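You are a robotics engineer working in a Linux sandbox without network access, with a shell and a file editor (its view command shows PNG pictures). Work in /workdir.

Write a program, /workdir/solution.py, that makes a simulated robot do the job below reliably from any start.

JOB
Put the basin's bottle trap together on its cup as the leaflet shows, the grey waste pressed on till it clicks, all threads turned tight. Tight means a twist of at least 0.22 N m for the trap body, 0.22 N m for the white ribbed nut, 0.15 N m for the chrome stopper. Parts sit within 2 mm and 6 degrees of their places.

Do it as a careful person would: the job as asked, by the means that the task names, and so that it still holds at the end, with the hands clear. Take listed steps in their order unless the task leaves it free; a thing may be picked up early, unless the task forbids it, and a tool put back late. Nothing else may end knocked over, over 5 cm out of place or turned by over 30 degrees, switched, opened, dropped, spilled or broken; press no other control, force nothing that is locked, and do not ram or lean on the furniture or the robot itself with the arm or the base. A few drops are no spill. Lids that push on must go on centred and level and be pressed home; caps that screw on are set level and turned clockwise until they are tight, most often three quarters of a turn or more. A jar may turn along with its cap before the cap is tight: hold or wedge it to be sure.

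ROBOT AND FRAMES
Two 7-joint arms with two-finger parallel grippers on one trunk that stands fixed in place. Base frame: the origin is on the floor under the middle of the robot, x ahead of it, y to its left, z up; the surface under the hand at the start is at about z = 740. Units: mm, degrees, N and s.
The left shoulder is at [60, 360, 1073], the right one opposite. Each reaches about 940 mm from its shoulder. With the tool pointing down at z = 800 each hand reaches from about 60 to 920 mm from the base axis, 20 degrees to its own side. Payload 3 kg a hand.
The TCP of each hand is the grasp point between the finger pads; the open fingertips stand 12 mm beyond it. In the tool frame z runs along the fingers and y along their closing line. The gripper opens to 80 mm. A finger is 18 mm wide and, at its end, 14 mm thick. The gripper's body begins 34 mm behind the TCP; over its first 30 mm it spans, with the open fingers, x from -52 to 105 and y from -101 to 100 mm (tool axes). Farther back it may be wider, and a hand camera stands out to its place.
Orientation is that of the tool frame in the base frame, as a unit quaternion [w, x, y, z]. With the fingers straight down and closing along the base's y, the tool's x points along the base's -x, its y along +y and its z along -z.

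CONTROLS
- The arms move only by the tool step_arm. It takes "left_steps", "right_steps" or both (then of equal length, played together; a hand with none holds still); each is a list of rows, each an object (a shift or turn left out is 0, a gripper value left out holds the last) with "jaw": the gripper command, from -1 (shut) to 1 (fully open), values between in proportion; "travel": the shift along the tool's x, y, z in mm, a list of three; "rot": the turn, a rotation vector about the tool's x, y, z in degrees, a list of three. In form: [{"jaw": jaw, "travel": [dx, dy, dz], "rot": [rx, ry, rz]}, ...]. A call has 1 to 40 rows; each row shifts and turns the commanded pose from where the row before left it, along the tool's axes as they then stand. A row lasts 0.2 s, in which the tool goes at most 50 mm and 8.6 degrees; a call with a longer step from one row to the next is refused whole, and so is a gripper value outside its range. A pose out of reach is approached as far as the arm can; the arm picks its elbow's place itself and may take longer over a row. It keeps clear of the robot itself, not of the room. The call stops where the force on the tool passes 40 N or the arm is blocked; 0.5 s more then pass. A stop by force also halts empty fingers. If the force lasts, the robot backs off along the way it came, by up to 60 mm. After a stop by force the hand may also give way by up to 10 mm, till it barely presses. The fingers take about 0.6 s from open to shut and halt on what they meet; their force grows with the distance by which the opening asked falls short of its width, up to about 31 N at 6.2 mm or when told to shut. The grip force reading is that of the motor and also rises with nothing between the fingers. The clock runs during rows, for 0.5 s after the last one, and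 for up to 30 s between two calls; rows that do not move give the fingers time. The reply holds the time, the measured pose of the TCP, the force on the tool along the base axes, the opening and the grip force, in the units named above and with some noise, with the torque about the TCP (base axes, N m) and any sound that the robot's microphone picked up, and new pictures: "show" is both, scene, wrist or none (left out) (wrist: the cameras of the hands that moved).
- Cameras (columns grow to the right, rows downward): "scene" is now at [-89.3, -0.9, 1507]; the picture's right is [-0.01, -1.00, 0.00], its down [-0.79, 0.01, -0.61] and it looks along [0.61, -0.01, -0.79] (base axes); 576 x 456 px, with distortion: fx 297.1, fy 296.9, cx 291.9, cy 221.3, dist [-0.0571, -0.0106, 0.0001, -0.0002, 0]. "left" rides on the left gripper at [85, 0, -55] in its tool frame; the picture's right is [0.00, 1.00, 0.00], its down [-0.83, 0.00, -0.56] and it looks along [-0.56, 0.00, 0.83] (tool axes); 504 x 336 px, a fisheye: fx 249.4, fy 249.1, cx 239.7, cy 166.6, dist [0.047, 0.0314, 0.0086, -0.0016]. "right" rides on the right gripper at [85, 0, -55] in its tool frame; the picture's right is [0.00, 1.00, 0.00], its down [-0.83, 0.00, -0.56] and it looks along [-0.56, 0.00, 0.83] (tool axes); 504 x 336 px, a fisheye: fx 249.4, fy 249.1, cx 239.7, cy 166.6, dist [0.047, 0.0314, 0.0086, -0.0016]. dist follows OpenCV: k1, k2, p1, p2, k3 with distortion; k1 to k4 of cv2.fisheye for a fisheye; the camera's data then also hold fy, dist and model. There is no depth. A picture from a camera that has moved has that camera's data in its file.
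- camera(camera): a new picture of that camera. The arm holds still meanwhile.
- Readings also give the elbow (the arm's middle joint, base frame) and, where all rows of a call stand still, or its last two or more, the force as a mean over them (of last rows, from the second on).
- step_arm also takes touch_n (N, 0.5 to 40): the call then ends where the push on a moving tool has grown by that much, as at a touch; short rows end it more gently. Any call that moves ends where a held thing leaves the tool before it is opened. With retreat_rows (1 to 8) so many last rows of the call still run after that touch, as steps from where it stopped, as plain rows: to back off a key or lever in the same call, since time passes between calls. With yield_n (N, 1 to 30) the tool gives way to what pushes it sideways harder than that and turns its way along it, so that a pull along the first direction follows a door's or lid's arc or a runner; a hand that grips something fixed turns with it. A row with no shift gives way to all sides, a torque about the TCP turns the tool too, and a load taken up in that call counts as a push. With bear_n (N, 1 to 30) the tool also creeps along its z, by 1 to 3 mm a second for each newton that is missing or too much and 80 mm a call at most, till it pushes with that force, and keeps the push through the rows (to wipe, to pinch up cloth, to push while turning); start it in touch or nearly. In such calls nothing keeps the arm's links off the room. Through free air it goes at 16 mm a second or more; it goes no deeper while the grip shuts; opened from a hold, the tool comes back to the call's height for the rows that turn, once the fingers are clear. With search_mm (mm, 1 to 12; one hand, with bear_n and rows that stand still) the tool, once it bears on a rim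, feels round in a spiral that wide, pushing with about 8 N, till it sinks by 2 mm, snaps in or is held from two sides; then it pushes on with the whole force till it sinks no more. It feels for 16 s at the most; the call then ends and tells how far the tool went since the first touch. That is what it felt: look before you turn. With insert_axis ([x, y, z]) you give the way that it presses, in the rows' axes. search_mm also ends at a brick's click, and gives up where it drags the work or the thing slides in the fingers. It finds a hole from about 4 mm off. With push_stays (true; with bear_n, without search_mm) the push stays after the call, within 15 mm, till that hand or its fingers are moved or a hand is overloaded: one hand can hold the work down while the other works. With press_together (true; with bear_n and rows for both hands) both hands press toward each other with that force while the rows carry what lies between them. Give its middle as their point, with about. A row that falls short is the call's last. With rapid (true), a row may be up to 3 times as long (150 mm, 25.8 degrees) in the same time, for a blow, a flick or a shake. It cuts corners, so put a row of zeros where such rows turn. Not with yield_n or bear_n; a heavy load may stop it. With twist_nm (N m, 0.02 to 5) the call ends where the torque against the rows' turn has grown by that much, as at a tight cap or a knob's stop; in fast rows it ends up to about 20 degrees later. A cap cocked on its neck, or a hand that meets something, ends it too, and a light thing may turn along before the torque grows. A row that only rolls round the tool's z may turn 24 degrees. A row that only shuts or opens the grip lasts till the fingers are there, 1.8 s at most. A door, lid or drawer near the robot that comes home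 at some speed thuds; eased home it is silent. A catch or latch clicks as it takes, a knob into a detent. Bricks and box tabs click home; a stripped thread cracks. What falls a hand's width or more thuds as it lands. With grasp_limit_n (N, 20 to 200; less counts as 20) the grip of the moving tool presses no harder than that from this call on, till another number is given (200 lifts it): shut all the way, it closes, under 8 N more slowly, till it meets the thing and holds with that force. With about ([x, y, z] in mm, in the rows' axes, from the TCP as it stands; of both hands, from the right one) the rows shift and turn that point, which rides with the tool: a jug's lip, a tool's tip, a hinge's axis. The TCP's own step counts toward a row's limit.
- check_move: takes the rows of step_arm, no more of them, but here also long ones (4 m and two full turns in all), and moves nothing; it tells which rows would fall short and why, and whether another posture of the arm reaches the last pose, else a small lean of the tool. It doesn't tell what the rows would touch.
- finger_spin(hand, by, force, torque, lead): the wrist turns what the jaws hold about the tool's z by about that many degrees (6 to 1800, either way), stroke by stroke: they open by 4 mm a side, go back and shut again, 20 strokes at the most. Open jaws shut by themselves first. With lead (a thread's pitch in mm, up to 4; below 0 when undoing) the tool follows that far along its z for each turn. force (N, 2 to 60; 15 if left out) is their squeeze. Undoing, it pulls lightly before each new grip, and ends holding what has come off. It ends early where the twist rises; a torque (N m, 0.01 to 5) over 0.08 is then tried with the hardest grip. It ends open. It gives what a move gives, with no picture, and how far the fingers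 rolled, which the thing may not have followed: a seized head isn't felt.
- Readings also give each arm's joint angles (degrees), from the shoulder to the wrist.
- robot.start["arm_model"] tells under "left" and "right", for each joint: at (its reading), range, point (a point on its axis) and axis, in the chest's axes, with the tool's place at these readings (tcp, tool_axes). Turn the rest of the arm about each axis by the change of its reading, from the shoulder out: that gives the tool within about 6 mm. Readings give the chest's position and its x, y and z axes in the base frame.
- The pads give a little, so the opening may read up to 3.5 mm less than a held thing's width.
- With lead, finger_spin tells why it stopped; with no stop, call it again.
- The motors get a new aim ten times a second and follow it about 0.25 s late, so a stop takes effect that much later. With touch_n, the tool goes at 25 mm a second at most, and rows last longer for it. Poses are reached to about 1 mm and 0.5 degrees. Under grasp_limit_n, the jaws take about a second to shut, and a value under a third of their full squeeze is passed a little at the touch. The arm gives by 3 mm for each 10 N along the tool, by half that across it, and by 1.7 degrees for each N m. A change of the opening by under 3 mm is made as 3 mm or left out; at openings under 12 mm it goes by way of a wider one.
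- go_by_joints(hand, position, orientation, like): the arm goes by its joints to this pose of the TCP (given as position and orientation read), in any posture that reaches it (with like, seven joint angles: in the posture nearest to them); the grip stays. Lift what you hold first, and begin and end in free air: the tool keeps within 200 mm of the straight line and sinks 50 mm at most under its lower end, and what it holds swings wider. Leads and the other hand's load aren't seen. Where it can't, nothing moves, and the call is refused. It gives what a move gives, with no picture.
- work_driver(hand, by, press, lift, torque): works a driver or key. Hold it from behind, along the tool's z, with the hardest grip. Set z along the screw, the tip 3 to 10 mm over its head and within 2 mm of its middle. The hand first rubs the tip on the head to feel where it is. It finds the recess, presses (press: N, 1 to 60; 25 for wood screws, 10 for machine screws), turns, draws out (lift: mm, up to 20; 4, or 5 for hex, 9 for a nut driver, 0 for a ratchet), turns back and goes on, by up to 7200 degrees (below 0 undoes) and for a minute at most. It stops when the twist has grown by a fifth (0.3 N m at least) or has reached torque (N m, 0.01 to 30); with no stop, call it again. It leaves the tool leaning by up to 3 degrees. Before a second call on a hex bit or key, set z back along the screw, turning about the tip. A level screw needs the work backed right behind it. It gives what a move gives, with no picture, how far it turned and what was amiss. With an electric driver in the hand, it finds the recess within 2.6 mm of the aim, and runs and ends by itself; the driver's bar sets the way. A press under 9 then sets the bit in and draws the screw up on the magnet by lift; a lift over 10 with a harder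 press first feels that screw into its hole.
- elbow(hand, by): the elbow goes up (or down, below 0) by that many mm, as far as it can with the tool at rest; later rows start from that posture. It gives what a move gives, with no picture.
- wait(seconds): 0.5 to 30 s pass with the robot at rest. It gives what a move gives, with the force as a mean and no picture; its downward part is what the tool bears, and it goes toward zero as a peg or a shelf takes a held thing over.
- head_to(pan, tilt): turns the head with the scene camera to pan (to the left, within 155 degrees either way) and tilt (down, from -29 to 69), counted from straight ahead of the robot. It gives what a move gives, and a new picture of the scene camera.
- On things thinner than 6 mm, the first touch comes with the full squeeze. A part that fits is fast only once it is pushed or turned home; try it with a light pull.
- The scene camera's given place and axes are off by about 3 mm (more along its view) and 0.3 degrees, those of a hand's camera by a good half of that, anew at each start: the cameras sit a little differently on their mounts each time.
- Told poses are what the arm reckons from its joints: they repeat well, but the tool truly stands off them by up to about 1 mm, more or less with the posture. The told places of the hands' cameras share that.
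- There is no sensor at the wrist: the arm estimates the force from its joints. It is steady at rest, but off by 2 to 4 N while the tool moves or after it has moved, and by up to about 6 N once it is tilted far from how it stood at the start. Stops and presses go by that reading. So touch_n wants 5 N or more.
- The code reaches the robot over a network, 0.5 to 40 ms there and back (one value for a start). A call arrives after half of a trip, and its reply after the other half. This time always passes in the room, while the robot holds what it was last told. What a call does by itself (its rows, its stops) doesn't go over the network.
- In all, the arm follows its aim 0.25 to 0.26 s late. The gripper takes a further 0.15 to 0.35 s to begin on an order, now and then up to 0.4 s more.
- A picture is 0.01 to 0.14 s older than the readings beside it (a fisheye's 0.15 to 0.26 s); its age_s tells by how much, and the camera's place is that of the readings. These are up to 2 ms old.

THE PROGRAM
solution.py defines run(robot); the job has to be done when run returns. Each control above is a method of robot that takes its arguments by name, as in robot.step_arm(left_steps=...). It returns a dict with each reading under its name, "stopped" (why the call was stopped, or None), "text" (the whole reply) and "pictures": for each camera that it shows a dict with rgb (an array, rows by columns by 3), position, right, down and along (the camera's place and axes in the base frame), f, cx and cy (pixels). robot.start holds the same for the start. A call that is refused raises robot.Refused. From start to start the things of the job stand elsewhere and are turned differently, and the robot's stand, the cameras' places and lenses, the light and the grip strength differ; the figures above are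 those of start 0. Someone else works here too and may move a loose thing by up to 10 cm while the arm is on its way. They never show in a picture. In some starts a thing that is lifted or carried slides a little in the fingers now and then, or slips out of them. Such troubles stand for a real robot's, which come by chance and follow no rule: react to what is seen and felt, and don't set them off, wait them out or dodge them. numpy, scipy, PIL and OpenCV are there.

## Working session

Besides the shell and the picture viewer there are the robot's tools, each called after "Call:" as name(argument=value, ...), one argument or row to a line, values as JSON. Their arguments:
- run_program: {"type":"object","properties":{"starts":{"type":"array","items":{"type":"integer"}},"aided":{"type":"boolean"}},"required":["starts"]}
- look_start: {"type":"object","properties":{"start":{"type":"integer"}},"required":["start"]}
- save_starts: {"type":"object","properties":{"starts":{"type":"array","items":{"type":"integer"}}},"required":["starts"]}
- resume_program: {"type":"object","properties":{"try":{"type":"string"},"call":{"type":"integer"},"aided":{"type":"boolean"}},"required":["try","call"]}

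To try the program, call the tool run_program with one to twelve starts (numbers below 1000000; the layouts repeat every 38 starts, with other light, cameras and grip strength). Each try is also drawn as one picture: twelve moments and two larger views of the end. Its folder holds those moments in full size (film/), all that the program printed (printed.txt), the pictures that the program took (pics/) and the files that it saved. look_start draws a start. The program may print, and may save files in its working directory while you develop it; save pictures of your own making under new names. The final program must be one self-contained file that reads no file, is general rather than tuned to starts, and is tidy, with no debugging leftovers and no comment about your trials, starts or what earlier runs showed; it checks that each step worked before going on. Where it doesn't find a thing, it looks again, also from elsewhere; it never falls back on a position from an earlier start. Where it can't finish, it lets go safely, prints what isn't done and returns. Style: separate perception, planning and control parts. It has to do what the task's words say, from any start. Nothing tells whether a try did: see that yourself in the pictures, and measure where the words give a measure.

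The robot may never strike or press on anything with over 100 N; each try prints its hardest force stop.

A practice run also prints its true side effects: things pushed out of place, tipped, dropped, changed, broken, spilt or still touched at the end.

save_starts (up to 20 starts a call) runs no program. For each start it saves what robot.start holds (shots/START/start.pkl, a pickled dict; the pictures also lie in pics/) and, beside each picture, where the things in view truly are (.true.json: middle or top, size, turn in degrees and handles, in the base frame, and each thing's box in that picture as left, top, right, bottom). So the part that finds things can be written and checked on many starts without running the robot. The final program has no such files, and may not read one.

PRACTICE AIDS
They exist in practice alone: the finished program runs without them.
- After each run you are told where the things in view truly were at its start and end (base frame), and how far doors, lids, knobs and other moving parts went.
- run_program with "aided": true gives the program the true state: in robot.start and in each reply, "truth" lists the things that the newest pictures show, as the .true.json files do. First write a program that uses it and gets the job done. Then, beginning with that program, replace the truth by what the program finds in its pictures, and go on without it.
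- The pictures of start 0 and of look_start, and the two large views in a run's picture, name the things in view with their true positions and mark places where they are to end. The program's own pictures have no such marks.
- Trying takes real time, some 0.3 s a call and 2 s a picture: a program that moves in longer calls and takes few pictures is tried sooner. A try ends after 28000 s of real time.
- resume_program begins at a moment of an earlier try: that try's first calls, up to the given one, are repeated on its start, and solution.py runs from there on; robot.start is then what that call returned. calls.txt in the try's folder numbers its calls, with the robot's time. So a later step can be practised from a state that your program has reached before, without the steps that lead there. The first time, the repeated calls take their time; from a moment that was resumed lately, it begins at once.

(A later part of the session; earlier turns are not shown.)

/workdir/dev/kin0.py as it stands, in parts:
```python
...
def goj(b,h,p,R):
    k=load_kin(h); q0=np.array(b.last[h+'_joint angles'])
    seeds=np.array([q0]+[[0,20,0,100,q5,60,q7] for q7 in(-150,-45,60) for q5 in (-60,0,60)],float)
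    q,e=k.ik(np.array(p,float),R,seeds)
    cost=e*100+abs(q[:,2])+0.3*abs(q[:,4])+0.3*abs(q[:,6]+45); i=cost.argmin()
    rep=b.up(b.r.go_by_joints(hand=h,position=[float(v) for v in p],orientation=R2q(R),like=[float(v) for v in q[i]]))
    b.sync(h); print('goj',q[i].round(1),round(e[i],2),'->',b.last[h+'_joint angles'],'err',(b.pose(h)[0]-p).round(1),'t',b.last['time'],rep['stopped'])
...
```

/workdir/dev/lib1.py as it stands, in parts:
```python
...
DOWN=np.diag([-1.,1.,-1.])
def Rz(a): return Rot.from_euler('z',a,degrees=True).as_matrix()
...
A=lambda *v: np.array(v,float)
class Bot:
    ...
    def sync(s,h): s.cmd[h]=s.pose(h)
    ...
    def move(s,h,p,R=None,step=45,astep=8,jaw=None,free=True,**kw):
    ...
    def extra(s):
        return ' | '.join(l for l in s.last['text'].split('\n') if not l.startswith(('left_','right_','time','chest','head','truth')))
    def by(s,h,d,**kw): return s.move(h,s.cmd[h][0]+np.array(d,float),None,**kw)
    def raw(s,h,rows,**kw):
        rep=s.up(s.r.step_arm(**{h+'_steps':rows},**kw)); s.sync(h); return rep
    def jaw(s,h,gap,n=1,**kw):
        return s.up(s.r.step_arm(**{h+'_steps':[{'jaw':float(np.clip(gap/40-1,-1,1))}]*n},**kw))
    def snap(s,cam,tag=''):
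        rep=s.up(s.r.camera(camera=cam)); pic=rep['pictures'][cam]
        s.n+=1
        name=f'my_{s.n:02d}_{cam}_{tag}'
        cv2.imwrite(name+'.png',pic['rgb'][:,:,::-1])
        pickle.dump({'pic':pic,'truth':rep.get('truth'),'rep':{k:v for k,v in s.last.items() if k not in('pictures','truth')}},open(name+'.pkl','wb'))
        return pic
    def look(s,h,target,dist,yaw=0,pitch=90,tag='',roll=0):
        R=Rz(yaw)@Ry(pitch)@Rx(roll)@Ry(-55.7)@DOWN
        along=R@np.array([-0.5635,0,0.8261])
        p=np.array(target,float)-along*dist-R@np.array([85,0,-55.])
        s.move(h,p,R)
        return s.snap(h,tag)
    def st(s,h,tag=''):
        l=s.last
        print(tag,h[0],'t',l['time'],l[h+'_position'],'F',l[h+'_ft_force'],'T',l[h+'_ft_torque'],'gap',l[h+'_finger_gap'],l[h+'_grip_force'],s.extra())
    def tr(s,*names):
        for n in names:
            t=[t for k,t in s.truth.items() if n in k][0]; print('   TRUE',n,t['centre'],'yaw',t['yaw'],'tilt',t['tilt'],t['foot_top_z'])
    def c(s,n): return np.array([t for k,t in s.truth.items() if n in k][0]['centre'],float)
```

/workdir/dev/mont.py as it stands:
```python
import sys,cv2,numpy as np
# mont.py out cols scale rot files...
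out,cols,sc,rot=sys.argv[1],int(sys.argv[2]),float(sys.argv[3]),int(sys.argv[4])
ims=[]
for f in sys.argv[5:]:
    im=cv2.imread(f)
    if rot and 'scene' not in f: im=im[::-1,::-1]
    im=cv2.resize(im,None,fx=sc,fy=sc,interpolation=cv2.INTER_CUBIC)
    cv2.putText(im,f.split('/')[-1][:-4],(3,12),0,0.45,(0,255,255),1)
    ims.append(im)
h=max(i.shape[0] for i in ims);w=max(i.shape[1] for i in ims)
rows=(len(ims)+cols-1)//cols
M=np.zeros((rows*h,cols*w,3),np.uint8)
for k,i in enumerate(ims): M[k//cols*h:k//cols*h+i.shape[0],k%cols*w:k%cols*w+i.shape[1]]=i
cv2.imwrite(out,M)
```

```bash
cd /workdir; tail -12 runs/019_start0/calls.txt | tr '\n' ';'; cat > dev/e16.py <<'E'
def run(robot):
    b=Bot(robot); h='left'; o='right'
    def f(tag,*names):
        l=b.last; ex=b.extra().split('|',1)[1:] ; b.snap(o,tag); T=b.truth
        print(tag,l[h+'_position'],'F',l[h+'_ft_force'],'Tz',l[h+'_ft_torque'][2],'gap',l[h+'_finger_gap'],ex); b.tr(*names)
    b.raw(h,[{}]*4,bear_n=1); b.jaw(h,62); b.raw(h,[{'rot':[0,0,-20]}]*7); b.by(h,[0,0,4]); b.jaw(h,0)
    b.raw(h,[{}]*8,bear_n=30)
    for k in range(3): b.raw(h,[{'rot':[0,0,3]}]*4,bear_n=30); print(b.last[h+'_ft_torque'],b.last[h+'_position'])
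    f('tight','nut','body','cup')
    b.raw(h,[{}]*8,bear_n=1); b.jaw(h,70); b.sync(h); b.by(h,[0,0,110]); f('off','pipe')
    cup=A(*b.c('pipe')[:2],750); p=A(638,-52,0)
    b.move(h,p+[0,0,1000],DOWN);b.move(h,p+[0,0,1000],Rz(-60)@DOWN)
    b.move(h,p+[0,0,779],step=25); b.jaw(h,0); b.snap(h,'at')
    b.move(h,p+[0,0,990],step=30); b.move(h,cup+[0,0,240],step=30); b.move(h,cup+[0,0,207],step=6); f('near','waste'); b.snap(h,'near')
    b.by(h,[0,0,-30],step=2,touch_n=6); f('touch','waste')
    for F in (12,20,30):
        b.raw(h,[{}]*10,bear_n=F); f('bear%d'%F,'waste'); print([k for k in b.last if not k.startswith(('left','right'))])
    b.raw(h,[{}]*8,bear_n=1); b.jaw(h,72); b.sync(h); b.by(h,[0,0,60]); f('off','waste','pipe'); b.snap(h,'off')
E
cat dev/lib1.py dev/kin0.py dev/e16.py > solution.py
```

```text
287 322.0 s step_arm;288 323.1 s step_arm;289 326.5 s step_arm;290 328.1 s step_arm;291 331.4 s step_arm;292 331.4 s camera;293 334.7 s step_arm;294 334.7 s camera;295 336.1 s step_arm;296 337.0 s step_arm;297 340.3 s step_arm;298 341.7 s step_arm;
```

Call:
resume_program(
  try="runs/019_start0",
  call=285,
  aided=true,
)

```text
start 0: the program ran to its end; ended at 366 s after 37 calls; force stops 0; side effects: none; picture: runs/020_start0/film.png
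truly, at the start (base frame, mm): trap cup middle [539.0, -2.0, 776.0], turned -110.0 degrees; red seal middle [440.0, 163.0, 760.0], turned -84.0 degrees; chrome pipe middle [354.0, 48.0, 786.0], turned 3.0 degrees; blue washer middle [464.0, -305.0, 754.0], turned 38.0 degrees; black gasket middle [619.0, -231.0, 761.0], turned -84.0 degrees; chrome strainer middle [579.0, 98.0, 756.0], turned 99.0 degrees; trap body middle [421.0, 367.0, 767.0], turned 9.0 degrees; white ribbed nut middle [466.0, 247.0, 761.0], turned -176.0 degrees; grey waste middle [638.0, -52.0, 775.0], turned -110.0 degrees; chrome stopper middle [529.0, -144.0, 762.0], turned 76.0 degrees; trap leaflet middle [854.0, -34.0, 873.0], turned -85.0 degrees; trap parts board middle [524.0, 21.0, 749.0], turned -84.0 degrees
truly, at the end (base frame, mm): trap cup middle [542.0, -2.0, 776.0], turned -24.0 degrees; red seal middle [542.0, -1.0, 788.0], turned 1.0 degrees; chrome pipe middle [542.0, -2.0, 877.0], turned -64.0 degrees; black gasket middle [619.0, -231.0, 761.0], turned -84.0 degrees; chrome strainer middle [579.0, 98.0, 756.0], turned 99.0 degrees; trap body middle [540.0, 14.0, 833.0], turned 96.0 degrees; white ribbed nut middle [542.0, -2.0, 877.0], turned 113.0 degrees; grey waste middle [542.0, -2.0, 930.0], turned -109.0 degrees; chrome stopper middle [530.0, -144.0, 762.0], turned 76.0 degrees; trap parts board middle [524.0, 21.0, 749.0], turned -84.0 degrees; trap leaflet middle [854.0, -34.0, 873.0], turned -85.0 degrees
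[0.15, -0.06, 0.02] [542.9, -4.5, 889.4]
[-0.07, 0.22, 0.26] [544.0, -5.1, 888.4]
[0.1, 0.17, 0.3] [543.9, -5.6, 888.5]
tight [543.9, -5.6, 888.5] F [0.5, -2.1, 31.4] Tz 0.3 gap 49.5 []
   TRUE nut [544.0, -5.0, 877.0] yaw 114.0 tilt 0 [866.0, 888.0]
   TRUE body [542.0, 10.0, 833.0] yaw 96.0 tilt 0 [791.0, 875.0]
   TRUE cup [544.0, -5.0, 776.0] yaw -23.0 tilt 0 [750.0, 802.0]
off [540.4, -4.5, 999.9] F [0.5, -0.9, 0.8] Tz -0.03 gap 69.5 []
   TRUE pipe [540.0, -3.0, 877.0] yaw -64.0 tilt 0 [831.0, 923.0]
near [539.8, -3.2, 956.9] F [0.5, -1.9, 2.3] Tz 0.07 gap 54.6 []
   TRUE waste [540.0, -3.0, 953.0] yaw -109.0 tilt 1 [927.0, 979.0]
STOPPED stopped in row 14 (left hand): the force on the tool changed by as much as was asked; the commanded pose now lies on the row's line, as far along as the tool got
touch [540.1, -2.8, 935.5] F [-0.6, -1.1, 2.8] Tz 0.12 gap 54.6 [" stopped in row 14 (left hand): the force on the tool changed by as much as was asked; the commanded pose now lies on the row's line, as far along as the tool got"]
   TRUE waste [540.0, -3.0, 931.0] yaw -109.0 tilt 1 [906.0, 957.0]
bear12 [539.8, -3.1, 934.2] F [0.0, -1.7, 11.3] Tz -0.01 gap 54.6 [' heard: snap']
   TRUE waste [540.0, -3.0, 930.0] yaw -109.0 tilt 0 [905.0, 955.0]
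['stopped', 'text', 'time', 'chest position', 'chest axes', 'head pan, tilt', 'truth', 'pictures', 'arm_model', 'taken', 'stopped in row 14 (left hand)', 'heard']
bear20 [540.3, -3.2, 934.0] F [-1.6, -1.6, 19.5] Tz -0.03 gap 54.6 []
   TRUE waste [540.0, -3.0, 930.0] yaw -109.0 tilt 0 [905.0, 955.0]
['stopped', 'text', 'time', 'chest position', 'chest axes', 'head pan, tilt', 'truth', 'pictures', 'arm_model', 'taken', 'stopped in row 14 (left hand)', 'heard']
bear30 [541.0, -3.4, 933.9] F [-3.5, -0.7, 31.3] Tz 0.03 gap 54.6 []
   TRUE waste [541.0, -3.0, 930.0] yaw -109.0 tilt 0 [905.0, 955.0]
['stopped', 'text', 'time', 'chest position', 'chest axes', 'head pan, tilt', 'truth', 'pictures', 'arm_model', 'taken', 'stopped in row 14 (left hand)', 'heard']
off [539.9, -3.2, 994.4] F [0.5, -2.1, 0.7] Tz -0.01 gap 71.5 []
   TRUE waste [542.0, -2.0, 930.0] yaw -109.0 tilt 0 [905.0, 955.0]
   TRUE pipe [542.0, -2.0, 877.0] yaw -64.0 tilt 0 [831.0, 923.0]
```

```bash
cd /workdir; tail -3 runs/020_start0/calls.txt | tr '\n' ';'; cat > dev/e17.py <<'E'
def run(robot):
    b=Bot(robot); h='right'; o='left'
    def f(tag,*names):
        l=b.last; ex=b.extra().split('|',1)[1:] ; b.snap(o,tag); T=b.truth
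        print(tag,l[h+'_position'],'F',l[h+'_ft_force'],'gap',l[h+'_finger_gap'],l[h+'_grip_force'],ex); b.tr(*names)
    cup=A(542,-2,750); p=A(619,-231,0)
    b.move(o,[540,250,1100]); b.move(o,[540,250,1100],Rz(-80)@DOWN); b.look(o,cup+[0,0,185],230,yaw=-80,pitch=25,tag='side')
    b.by(h,[0,-150,100]); R=Rz(6)@DOWN
    goj(b,h,p+[0,0,880],R); b.jaw(h,66)
    for g in (53,50,47,44,41,38):
        b.move(h,p+[0,0,765],R,step=25); b.jaw(h,g,2); b.by(h,[0,0,20],step=5); b.snap(h,'g%d'%g); print(g,b.last[h+'_finger_gap'],b.last[h+'_grip_force']); b.tr('gasket')
        if b.c('gasket')[2]>770: break
        b.jaw(h,66)
    b.move(h,p+[0,0,990],step=15); b.snap(h,'lift'); b.tr('gasket')
    b.move(h,cup+[0,0,240],step=20); b.move(h,cup+[0,0,202],step=6); f('near','gasket','waste'); b.snap(h,'near')
    for k in range(3):
        b.by(h,[0,0,-3],step=1,free=False); f('d','gasket')
    b.jaw(h,66); f('open','gasket'); b.by(h,[0,0,30]); b.snap(h,'open')
E
cat dev/lib1.py dev/kin0.py dev/e17.py > solution.py
```

```text
320 366.3 s step_arm;321 366.3 s camera;322 366.3 s camera;
```

Call:
resume_program(
  try="runs/020_start0",
  call=320,
  aided=true,
)

```text
start 0: the program ran to its end; ended at 397 s after 27 calls; force stops 0; side effects: none; picture: runs/021_start0/film.png
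truly, at the start (base frame, mm): trap cup middle [539.0, -2.0, 776.0], turned -110.0 degrees; red seal middle [440.0, 163.0, 760.0], turned -84.0 degrees; chrome pipe middle [354.0, 48.0, 786.0], turned 3.0 degrees; blue washer middle [464.0, -305.0, 754.0], turned 38.0 degrees; black gasket middle [619.0, -231.0, 761.0], turned -84.0 degrees; chrome strainer middle [579.0, 98.0, 756.0], turned 99.0 degrees; trap body middle [421.0, 367.0, 767.0], turned 9.0 degrees; white ribbed nut middle [466.0, 247.0, 761.0], turned -176.0 degrees; grey waste middle [638.0, -52.0, 775.0], turned -110.0 degrees; chrome stopper middle [529.0, -144.0, 762.0], turned 76.0 degrees; trap leaflet middle [854.0, -34.0, 873.0], turned -85.0 degrees; trap parts board middle [524.0, 21.0, 749.0], turned -84.0 degrees
truly, at the end (base frame, mm): trap cup middle [542.0, -2.0, 776.0], turned -24.0 degrees; chrome pipe middle [542.0, -3.0, 877.0], turned -64.0 degrees; black gasket middle [619.0, -231.0, 761.0], turned -84.0 degrees; chrome strainer middle [579.0, 98.0, 756.0], turned 99.0 degrees; trap body middle [540.0, 13.0, 833.0], turned 96.0 degrees; white ribbed nut middle [542.0, -3.0, 877.0], turned 113.0 degrees; grey waste middle [542.0, -3.0, 930.0], turned -109.0 degrees; chrome stopper middle [530.0, -144.0, 762.0], turned 76.0 degrees; trap parts board middle [524.0, 21.0, 749.0], turned -84.0 degrees; trap leaflet middle [854.0, -34.0, 873.0], turned -85.0 degrees
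OFF 1.7 0.3 left joints allow a turn about the tool's z of: [150.0, -210.0]
OFF 1.9 0.6 left joints allow a turn about the tool's z of: [110.0, -220.0]
goj [ 13.   20.2  -0.  122.2   0.   37.6   7. ] 0.0 -> [12.6, 20.1, 0.3, 122.4, 0.0, 37.4, 7.0] err [-0.1 -0.3  0.2] t 377.2 None
53 53.0 0.7
   TRUE gasket [619.0, -231.0, 776.0] yaw -84.0 tilt 0 [773.0, 779.0]
   TRUE gasket [619.0, -231.0, 761.0] yaw -84.0 tilt 0 [758.0, 764.0]
OFF 7.7 2.3 right joints allow a turn about the tool's z of: [90.0, -270.0]
OFF 5.1 2.3 right joints allow a turn about the tool's z of: [90.0, -270.0]
near [539.4, 2.2, 953.3] F [-0.3, 0.9, -2.2] gap 52.6 0.0 []
   TRUE gasket [619.0, -231.0, 761.0] yaw -84.0 tilt 0 [758.0, 764.0]
   TRUE waste [542.0, -2.0, 930.0] yaw -109.0 tilt 0 [905.0, 955.0]
d [539.5, 2.4, 949.8] F [1.4, 0.2, -0.7] gap 52.6 0.1 []
   TRUE gasket [619.0, -231.0, 761.0] yaw -84.0 tilt 0 [758.0, 764.0]
d [539.4, 2.0, 947.1] F [0.9, 0.2, -0.2] gap 52.6 0.1 []
   TRUE gasket [619.0, -231.0, 761.0] yaw -84.0 tilt 0 [758.0, 764.0]
d [539.6, 2.2, 946.7] F [1.2, -1.2, 3.0] gap 52.8 0.2 []
   TRUE gasket [619.0, -231.0, 761.0] yaw -84.0 tilt 0 [758.0, 764.0]
open [539.9, 2.5, 946.4] F [1.5, -0.3, 3.1] gap 65.6 0.0 []
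   TRUE gasket [619.0, -231.0, 761.0] yaw -84.0 tilt 0 [758.0, 764.0]
OFF 4.7 1.2 right joints allow a turn about the tool's z of: [90.0, -250.0]
```

```bash
cd /workdir; sed -i 's/cup+\[0,0,185\],230,yaw=-80,pitch=25/cup+[0,0,185],310,yaw=-80,pitch=20/; s/for g in (53,50,47,44,41,38)/for g in (48,44,41,38)/; s/b.c(.gasket.)\[2\]>770/b.c("gasket")[2]>780/' dev/e17.py; cat dev/lib1.py dev/kin0.py dev/e17.py > solution.py
```

```text
(no output)
```

Call:
resume_program(
  try="runs/020_start0",
  call=320,
  aided=true,
)

```text
start 0: the program ran to its end; ended at 414 s after 42 calls; force stops 0; side effects: none; picture: runs/022_start0/film.png
truly, at the start (base frame, mm): trap cup middle [539.0, -2.0, 776.0], turned -110.0 degrees; red seal middle [440.0, 163.0, 760.0], turned -84.0 degrees; chrome pipe middle [354.0, 48.0, 786.0], turned 3.0 degrees; blue washer middle [464.0, -305.0, 754.0], turned 38.0 degrees; black gasket middle [619.0, -231.0, 761.0], turned -84.0 degrees; chrome strainer middle [579.0, 98.0, 756.0], turned 99.0 degrees; trap body middle [421.0, 367.0, 767.0], turned 9.0 degrees; white ribbed nut middle [466.0, 247.0, 761.0], turned -176.0 degrees; grey waste middle [638.0, -52.0, 775.0], turned -110.0 degrees; chrome stopper middle [529.0, -144.0, 762.0], turned 76.0 degrees; trap leaflet middle [854.0, -34.0, 873.0], turned -85.0 degrees; trap parts board middle [524.0, 21.0, 749.0], turned -84.0 degrees
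truly, at the end (base frame, mm): trap cup middle [542.0, -2.0, 776.0], turned -24.0 degrees; chrome pipe middle [542.0, -2.0, 877.0], turned -64.0 degrees; black gasket middle [544.0, -3.0, 939.0], turned -84.0 degrees; chrome strainer middle [579.0, 98.0, 756.0], turned 99.0 degrees; trap body middle [540.0, 14.0, 833.0], turned 96.0 degrees; white ribbed nut middle [542.0, -2.0, 877.0], turned 113.0 degrees; grey waste middle [542.0, -2.0, 930.0], turned -109.0 degrees; chrome stopper middle [530.0, -144.0, 762.0], turned 76.0 degrees; trap parts board middle [524.0, 21.0, 749.0], turned -84.0 degrees; trap leaflet middle [854.0, -34.0, 873.0], turned -85.0 degrees
OFF 1.7 0.3 left joints allow a turn about the tool's z of: [150.0, -210.0]
goj [ 13.   20.2  -0.  122.2   0.   37.6   7. ] 0.0 -> [13.2, 20.2, -0.2, 122.2, 0.6, 37.5, 6.4] err [ 0.6 -0.1  0. ] t 377.4 None
48 46.9 2.3
   TRUE gasket [619.0, -232.0, 778.0] yaw -84.0 tilt 0 [775.0, 781.0]
44 42.7 1.8
   TRUE gasket [619.0, -232.0, 778.0] yaw -84.0 tilt 0 [775.0, 781.0]
41 41.8 3.9
   TRUE gasket [619.0, -232.0, 778.0] yaw -84.0 tilt 1 [775.0, 782.0]
38 37.6 3.5
   TRUE gasket [619.0, -232.0, 781.0] yaw -84.0 tilt 0 [778.0, 784.0]
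   TRUE gasket [619.0, -230.0, 985.0] yaw -84.0 tilt 0 [982.0, 988.0]
OFF 1.9 0.6 right joints allow a turn about the tool's z of: [90.0, -250.0]
near [542.3, -1.9, 951.6] F [-0.2, 1.5, -1.3] gap 53.7 20.3 []
   TRUE gasket [543.0, -2.0, 948.0] yaw -84.0 tilt 1 [945.0, 951.0]
   TRUE waste [542.0, -2.0, 930.0] yaw -109.0 tilt 0 [905.0, 955.0]
d [542.9, -1.8, 948.7] F [0.0, 0.5, -1.1] gap 54.3 19.7 []
   TRUE gasket [544.0, -2.0, 945.0] yaw -84.0 tilt 1 [942.0, 948.0]
d [542.7, -1.7, 946.8] F [-0.2, 1.3, 0.5] gap 54.3 19.8 []
   TRUE gasket [544.0, -2.0, 943.0] yaw -84.0 tilt 0 [940.0, 946.0]
d [543.2, -1.6, 946.4] F [0.0, 1.1, 6.3] gap 54.3 20.1 []
   TRUE gasket [544.0, -2.0, 943.0] yaw -84.0 tilt 0 [940.0, 946.0]
open [543.1, -1.8, 946.5] F [0.1, 0.8, -1.1] gap 66.2 0.0 []
   TRUE gasket [544.0, -3.0, 939.0] yaw -84.0 tilt 5 [933.0, 945.0]
```

```bash
cd /workdir; python3 dev/mont.py v.png 2 1.3 1 runs/022_start0/my_*right_{lift,near,open}.png runs/022_start0/my_*left_open.png; tail -2 runs/022_start0/calls.txt
```

```text
361 413.6 s step_arm
362 413.6 s camera
```

View /workdir/v.png

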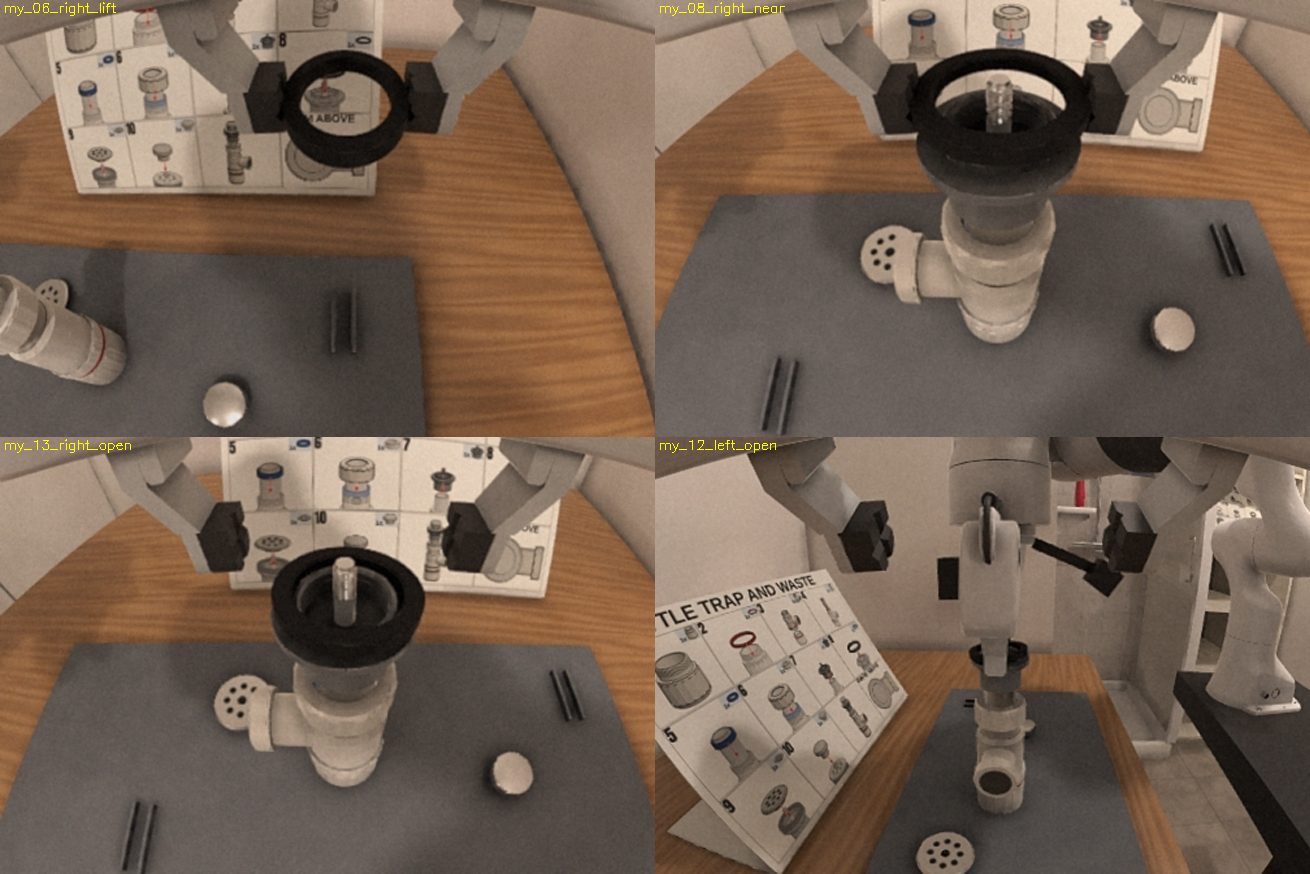

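```bash
cd /workdir; cat > dev/e18.py <<'E'
def run(robot):
    b=Bot(robot); h='right'; o='left'
    def f(tag,*names):
        l=b.last; ex=b.extra().split('|',1)[1:] ; b.snap(o,tag); T=b.truth
        print(tag,l[h+'_position'],'F',l[h+'_ft_force'],'Tz',l[h+'_ft_torque'][2],'gap',l[h+'_finger_gap'],[e[:30] for e in ex]); b.tr(*names)
    cup=A(542,-2.4,750)
    b.move(h,cup+[0,0,230],Rz(80)@DOWN); b.move(h,cup+[0,0,190],step=10); b.jaw(h,0); f('pinch','gasket'); b.jaw(h,66); b.by(h,[0,0,50]); f('open','gasket','waste')
    cup[:2]=b.c('waste')[:2]
    p=A(579,98,0); b.by(o,[0,120,50])
    b.move(h,cup+[0,0,260],Rz(0)@DOWN); b.move(h,p+[0,40,1010]);  b.move(h,p+[0,40,1010],Rz(90)@DOWN); b.move(h,p+[0,0,1010])
    b.move(h,p+[0,0,767],step=25); b.jaw(h,0,grasp_limit_n=200); b.snap(h,'at'); b.st(h)
    b.move(h,p+[0,0,1000],step=30); b.move(h,cup+[0,0,250],step=30); b.move(h,cup+[0,0,226],step=6); b.by(o,[0,-120,-50]); f('near','strainer'); b.snap(h,'near')
    b.by(h,[0,0,-30],step=2,touch_n=6); f('touch','strainer')
    b.raw(h,[{}]*10,bear_n=15); f('bear','strainer')
    b.raw(h,[{}]*8,bear_n=1); b.jaw(h,72); b.sync(h); b.by(h,[0,0,60]); f('off','strainer','gasket','waste'); b.snap(h,'off')
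    cup[:2]=b.c('waste')[:2]; p=A(529.5,-144,0)
    b.move(h,p+[0,0,1010],Rz(45)@DOWN); b.jaw(h,52); b.move(h,p+[0,0,773],step=25); b.jaw(h,0); b.snap(h,'at'); b.st(h)
    b.move(h,p+[0,0,1010],step=30); b.move(h,cup+[0,0,260],Rz(75)@DOWN,step=30); b.move(h,cup+[0,0,233],step=6); f('near','stopper'); b.snap(h,'near')
    b.by(h,[0,0,-30],step=2,touch_n=6); f('touch','stopper')
    b.raw(h,[{}]*10,bear_n=8); f('bear','stopper')
E
cat dev/lib1.py dev/kin0.py dev/e18.py > solution.py
```

```text
(no output)
```

Call:
resume_program(
  try="runs/022_start0",
  call=361,
  aided=true,
)

```text
start 0: the program ran to its end; ended at 463 s after 44 calls; force stops 1, the hardest at 42 N; side effects: trap plug is still touched; picture: runs/023_start0/film.png
truly, at the start (base frame, mm): trap cup middle [539.0, -2.0, 776.0], turned -110.0 degrees; red seal middle [440.0, 163.0, 760.0], turned -84.0 degrees; chrome pipe middle [354.0, 48.0, 786.0], turned 3.0 degrees; blue washer middle [464.0, -305.0, 754.0], turned 38.0 degrees; black gasket middle [619.0, -231.0, 761.0], turned -84.0 degrees; chrome strainer middle [579.0, 98.0, 756.0], turned 99.0 degrees; trap body middle [421.0, 367.0, 767.0], turned 9.0 degrees; white ribbed nut middle [466.0, 247.0, 761.0], turned -176.0 degrees; grey waste middle [638.0, -52.0, 775.0], turned -110.0 degrees; chrome stopper middle [529.0, -144.0, 762.0], turned 76.0 degrees; trap leaflet middle [854.0, -34.0, 873.0], turned -85.0 degrees; trap parts board middle [524.0, 21.0, 749.0], turned -84.0 degrees
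truly, at the end (base frame, mm): trap cup middle [542.0, -1.0, 776.0], turned -24.0 degrees; chrome pipe middle [542.0, -1.0, 877.0], turned -64.0 degrees; black gasket middle [542.0, -2.0, 939.0], turned -85.0 degrees; chrome strainer middle [579.0, 98.0, 756.0], turned 99.0 degrees; trap body middle [541.0, 14.0, 833.0], turned 96.0 degrees; white ribbed nut middle [542.0, -1.0, 877.0], turned 113.0 degrees; grey waste middle [543.0, -1.0, 930.0], turned -109.0 degrees; chrome stopper middle [554.0, -1.0, 967.0], turned 106.0 degrees; trap parts board middle [524.0, 21.0, 749.0], turned -84.0 degrees; trap leaflet middle [854.0, -34.0, 873.0], turned -85.0 degrees
.1, 990.5] F [0.7, 2.1, -0.1] Tz -0.03 gap 65.6 []
   TRUE gasket [542.0, -2.0, 939.0] yaw -84.0 tilt 5 [933.0, 946.0]
   TRUE waste [542.0, -1.0, 930.0] yaw -109.0 tilt 0 [905.0, 955.0]
OFF 1.7 0.2 right joints allow a turn about the tool's z of: [170.0, -180.0]
STOPPED stopped in row 7 (right hand): the force on the tool passed its limit at 42 N (the readings are from after the stop); the commanded pose is now the measured one
 r t 432.9 [578.7, 96.8, 890.6] F [0.5, -0.5, 1.2] T [-0.19, 0.08, -0.14] gap 0.0 23.6 taken
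OFF 1.5 0.4 right joints allow a turn about the tool's z of: [170.0, -190.0] | stops so far: 1, the hardest at 42 N
near [542.3, -1.4, 974.7] F [0.6, 1.2, -1.3] Tz -0.02 gap 0.0 [' stops so far: 1, the hardest ']
   TRUE strainer [579.0, 98.0, 756.0] yaw 99.0 tilt 0 [750.0, 762.0]
STOPPED stopped in row 7 (right hand): the force on the tool changed by as much as was asked; the commanded pose now lies on the row's line, as far along as the tool got
touch [543.1, -1.5, 967.9] F [1.4, 0.9, -1.2] Tz -0.03 gap 0.0 [' stops so far: 1, the hardest ']
   TRUE strainer [579.0, 98.0, 756.0] yaw 99.0 tilt 0 [750.0, 762.0]
bear [543.6, -0.8, 967.6] F [-0.1, -1.1, 14.1] Tz -0.07 gap 0.0 [' stops so far: 1, the hardest ']
   TRUE strainer [579.0, 98.0, 756.0] yaw 99.0 tilt 0 [750.0, 762.0]
OFF 2.4 0.5 right joints allow a turn about the tool's z of: [170.0, -190.0] | stops so far: 1, the hardest at 42 N
off [542.8, -1.4, 1025.9] F [2.5, 0.8, -1.2] Tz -0.09 gap 71.5 [' stops so far: 1, the hardest ']
   TRUE strainer [579.0, 98.0, 756.0] yaw 99.0 tilt 0 [750.0, 762.0]
   TRUE gasket [556.0, -2.0, 940.0] yaw -85.0 tilt 7 [933.0, 947.0]
   TRUE waste [555.0, -1.0, 931.0] yaw -109.0 tilt 4 [904.0, 959.0]
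 r t 453.8 [530.0, -144.0, 773.4] F [-0.3, 2.3, -0.9] T [-0.28, -0.15, -0.08] gap 35.2 30.5 taken
near [554.0, -1.0, 983.0] F [0.2, 1.3, -1.4] Tz 0.06 gap 35.2 [' stops so far: 1, the hardest ']
   TRUE stopper [554.0, -1.0, 971.0] yaw 106.0 tilt 1 [959.0, 984.0]
STOPPED stopped in row 6 (right hand): the force on the tool changed by as much as was asked; the commanded pose now lies on the row's line, as far along as the tool got
touch [554.4, -0.6, 978.6] F [0.3, 0.4, -1.4] Tz 0.09 gap 35.2 [' stops so far: 1, the hardest ']
   TRUE stopper [554.0, -1.0, 967.0] yaw 106.0 tilt 1 [955.0, 979.0]
bear [554.8, -0.2, 978.5] F [-0.7, 0.6, 7.2] Tz -0.01 gap 35.2 [' stops so far: 1, the hardest ']
   TRUE stopper [554.0, -1.0, 967.0] yaw 106.0 tilt 1 [955.0, 979.0]
```

```bash
cd /workdir; head -3 runs/023_start0/printed.txt; cat > dev/e18.py <<'E'
def run(robot):
    b=Bot(robot); h='right'; o='left'
    def f(tag,*names):
        l=b.last; ex=b.extra().split('|',1)[1:] ; b.snap(o,tag); T=b.truth
        print(tag,l[h+'_position'],'F',l[h+'_ft_force'],'Tz',l[h+'_ft_torque'][2],'gap',l[h+'_finger_gap'],[e[:30] for e in ex]); b.tr(*names)
    cup=A(542,-2.4,750)
    b.move(h,cup+[0,0,215],jaw=43); 
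    b.by(h,[0,0,-20],step=2,touch_n=6); f('touch','gasket')
    for F in (10,20): b.raw(h,[{}]*8,bear_n=F); f('tamp','gasket')
    b.raw(h,[{}]*8,bear_n=1); b.by(h,[0,0,60]); f('open','gasket','waste')
    cup[:2]=b.c('waste')[:2]
    p=A(579,98,0); b.by(o,[0,150,50])
    b.move(h,p+[0,0,1010],Rz(-60)@DOWN,jaw=68)
    b.move(h,p+[0,0,1010],Rz(-75)@DOWN)
    b.move(h,p+[0,0,767],step=25); b.jaw(h,0,grasp_limit_n=200); b.snap(h,'at'); b.st(h)
    b.move(h,p+[0,0,1000],step=30); b.move(h,cup+[0,0,250],Rz(0)@DOWN,step=30); b.move(h,cup+[0,0,226],step=6); b.by(o,[0,-120,-50]); f('near','strainer'); b.snap(h,'near')
    b.by(h,[0,0,-30],step=2,touch_n=6); f('touch','strainer')
    b.raw(h,[{}]*10,bear_n=15); f('bear','strainer')
    b.raw(h,[{}]*8,bear_n=1); b.jaw(h,72); b.sync(h); b.by(h,[0,0,60]); f('off','strainer','gasket','waste'); b.snap(h,'off')
    cup[:2]=b.c('waste')[:2]; p=A(529.5,-144,0)
    b.move(h,p+[0,0,1010],Rz(75)@DOWN); b.jaw(h,52); b.move(h,p+[0,0,773],step=25); b.jaw(h,0); b.snap(h,'at'); b.st(h)
    b.move(h,p+[0,0,1010],step=30); b.move(h,cup+[0,0,260],Rz(75)@DOWN,step=30); b.move(h,cup+[0,0,233],step=6); f('near','stopper'); b.snap(h,'near')
    b.by(h,[0,0,-30],step=2,touch_n=6); f('touch','stopper')
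    b.raw(h,[{}]*10,bear_n=8); f('bear','stopper')
E
cat dev/lib1.py dev/kin0.py dev/e18.py > solution.py
```

```text
pinch [541.2, -2.9, 940.6] F [1.1, 0.9, -0.1] Tz 0.04 gap 55.4 []
   TRUE gasket [541.0, -2.0, 940.0] yaw -84.0 tilt 4 [934.0, 945.0]
open [541.6, -3.1, 990.5] F [0.7, 2.1, -0.1] Tz -0.03 gap 65.6 []
```

Call:
resume_program(
  try="runs/022_start0",
  call=361,
  aided=true,
)

```text
start 0: the program ran to its end; ended at 466 s after 45 calls; force stops 0; side effects: trap plug is still touched; picture: runs/024_start0/film.png
truly, at the start (base frame, mm): trap cup middle [539.0, -2.0, 776.0], turned -110.0 degrees; red seal middle [440.0, 163.0, 760.0], turned -84.0 degrees; chrome pipe middle [354.0, 48.0, 786.0], turned 3.0 degrees; blue washer middle [464.0, -305.0, 754.0], turned 38.0 degrees; black gasket middle [619.0, -231.0, 761.0], turned -84.0 degrees; chrome strainer middle [579.0, 98.0, 756.0], turned 99.0 degrees; trap body middle [421.0, 367.0, 767.0], turned 9.0 degrees; white ribbed nut middle [466.0, 247.0, 761.0], turned -176.0 degrees; grey waste middle [638.0, -52.0, 775.0], turned -110.0 degrees; chrome stopper middle [529.0, -144.0, 762.0], turned 76.0 degrees; trap leaflet middle [854.0, -34.0, 873.0], turned -85.0 degrees; trap parts board middle [524.0, 21.0, 749.0], turned -84.0 degrees
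truly, at the end (base frame, mm): trap cup middle [542.0, -1.0, 776.0], turned -24.0 degrees; chrome pipe middle [542.0, 0.0, 877.0], turned -65.0 degrees; black gasket middle [542.0, 0.0, 938.0], turned -87.0 degrees; chrome strainer middle [579.0, 98.0, 756.0], turned 99.0 degrees; trap body middle [541.0, 15.0, 833.0], turned 96.0 degrees; white ribbed nut middle [542.0, 0.0, 877.0], turned 113.0 degrees; grey waste middle [543.0, 0.0, 930.0], turned -109.0 degrees; chrome stopper middle [543.0, 0.0, 964.0], turned 76.0 degrees; trap parts board middle [524.0, 21.0, 749.0], turned -84.0 degrees; trap leaflet middle [854.0, -34.0, 873.0], turned -85.0 degrees
541.9, -2.4, 955.5] F [0.7, 0.9, 10.7] Tz 0.07 gap 43.6 []
   TRUE gasket [544.0, -2.0, 939.0] yaw -84.0 tilt 3 [935.0, 944.0]
tamp [543.5, -1.5, 955.2] F [-1.4, -0.8, 21.2] Tz 0.07 gap 43.6 []
   TRUE gasket [545.0, -1.0, 939.0] yaw -84.0 tilt 4 [934.0, 944.0]
OFF 1.7 0.1 right joints allow a turn about the tool's z of: [90.0, -270.0]
open [541.3, -2.7, 1014.2] F [0.0, 1.8, -0.9] Tz -0.02 gap 43.3 []
   TRUE gasket [544.0, -2.0, 939.0] yaw -84.0 tilt 4 [934.0, 944.0]
   TRUE waste [542.0, -2.0, 930.0] yaw -109.0 tilt 0 [905.0, 955.0]
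OFF 1.6 0.2 left joints allow a turn about the tool's z of: [90.0, -250.0]
STOPPED stopped in row 10 (right hand): the arm was blocked (hand on something outside); the commanded pose is now the measured one
 r t 433.0 [580.2, 101.8, 775.5] F [1.1, 0.2, -0.1] T [-0.19, 0.11, -0.06] gap 0.0 24.2 taken
near [542.2, -2.2, 975.4] F [1.0, 1.8, -2.0] Tz -0.1 gap 0.0 [' stops so far: 1']
   TRUE strainer [579.0, 98.0, 756.0] yaw 99.0 tilt 0 [750.0, 762.0]
STOPPED stopped in row 6 (right hand): the force on the tool changed by as much as was asked; the commanded pose now lies on the row's line, as far along as the tool got
touch [542.3, -2.3, 967.9] F [-0.4, 1.8, 0.0] Tz -0.01 gap 0.0 [' stops so far: 1 | stopped in ']
   TRUE strainer [579.0, 98.0, 756.0] yaw 99.0 tilt 0 [750.0, 762.0]
bear [543.3, -1.7, 967.6] F [-1.6, -0.7, 15.3] Tz -0.02 gap 0.0 [' stops so far: 1']
   TRUE strainer [579.0, 98.0, 756.0] yaw 99.0 tilt 0 [750.0, 762.0]
off [541.6, -1.8, 1026.3] F [0.1, 0.6, -1.4] Tz -0.05 gap 72.2 [' stops so far: 1']
   TRUE strainer [579.0, 98.0, 756.0] yaw 99.0 tilt 0 [750.0, 762.0]
   TRUE gasket [542.0, -2.0, 938.0] yaw -87.0 tilt 2 [934.0, 943.0]
   TRUE waste [542.0, -1.0, 930.0] yaw -109.0 tilt 0 [905.0, 955.0]
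 r t 456.7 [529.4, -145.0, 772.7] F [2.2, 1.1, 1.1] T [-0.2, 0.2, -0.02] gap 35.2 30.8 taken
near [542.3, -1.0, 982.3] F [0.6, 0.0, -2.3] Tz 0.06 gap 35.2 [' stops so far: 1']
   TRUE stopper [542.0, 0.0, 971.0] yaw 76.0 tilt 0 [959.0, 983.0]
STOPPED stopped in row 7 (right hand): the force on the tool changed by as much as was asked; the commanded pose now lies on the row's line, as far along as the tool got
touch [542.0, -0.8, 974.5] F [0.9, 1.2, -0.1] Tz 0.05 gap 35.2 [' stops so far: 1 | stopped in ']
   TRUE stopper [542.0, 0.0, 964.0] yaw 76.0 tilt 0 [952.0, 976.0]
bear [542.6, -0.2, 974.6] F [0.0, 0.3, 8.2] Tz 0.03 gap 35.2 [' stops so far: 1']
   TRUE stopper [543.0, 0.0, 964.0] yaw 76.0 tilt 0 [951.0, 976.0]
```

```bash
cd /workdir; head -9 runs/024_start0/printed.txt; tail -1 runs/024_start0/calls.txt
```

```text
STOPPED stopped in row 8 (right hand): the force on the tool changed by as much as was asked; the commanded pose now lies on the row's line, as far along as the tool got
touch [541.8, -2.5, 956.0] F [0.5, 0.8, 0.0] Tz 0.1 gap 43.3 [' stopped in row 8 (right hand)']
   TRUE gasket [544.0, -2.0, 940.0] yaw -84.0 tilt 3 [935.0, 944.0]
tamp [541.9, -2.4, 955.5] F [0.7, 0.9, 10.7] Tz 0.07 gap 43.6 []
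   TRUE gasket [544.0, -2.0, 939.0] yaw -84.0 tilt 3 [935.0, 944.0]
tamp [543.5, -1.5, 955.2] F [-1.4, -0.8, 21.2] Tz 0.07 gap 43.6 []
   TRUE gasket [545.0, -1.0, 939.0] yaw -84.0 tilt 4 [934.0, 944.0]
OFF 1.7 0.1 right joints allow a turn about the tool's z of: [90.0, -270.0]
open [541.3, -2.7, 1014.2] F [0.0, 1.8, -0.9] Tz -0.02 gap 43.3 []
406 466.2 s camera
```

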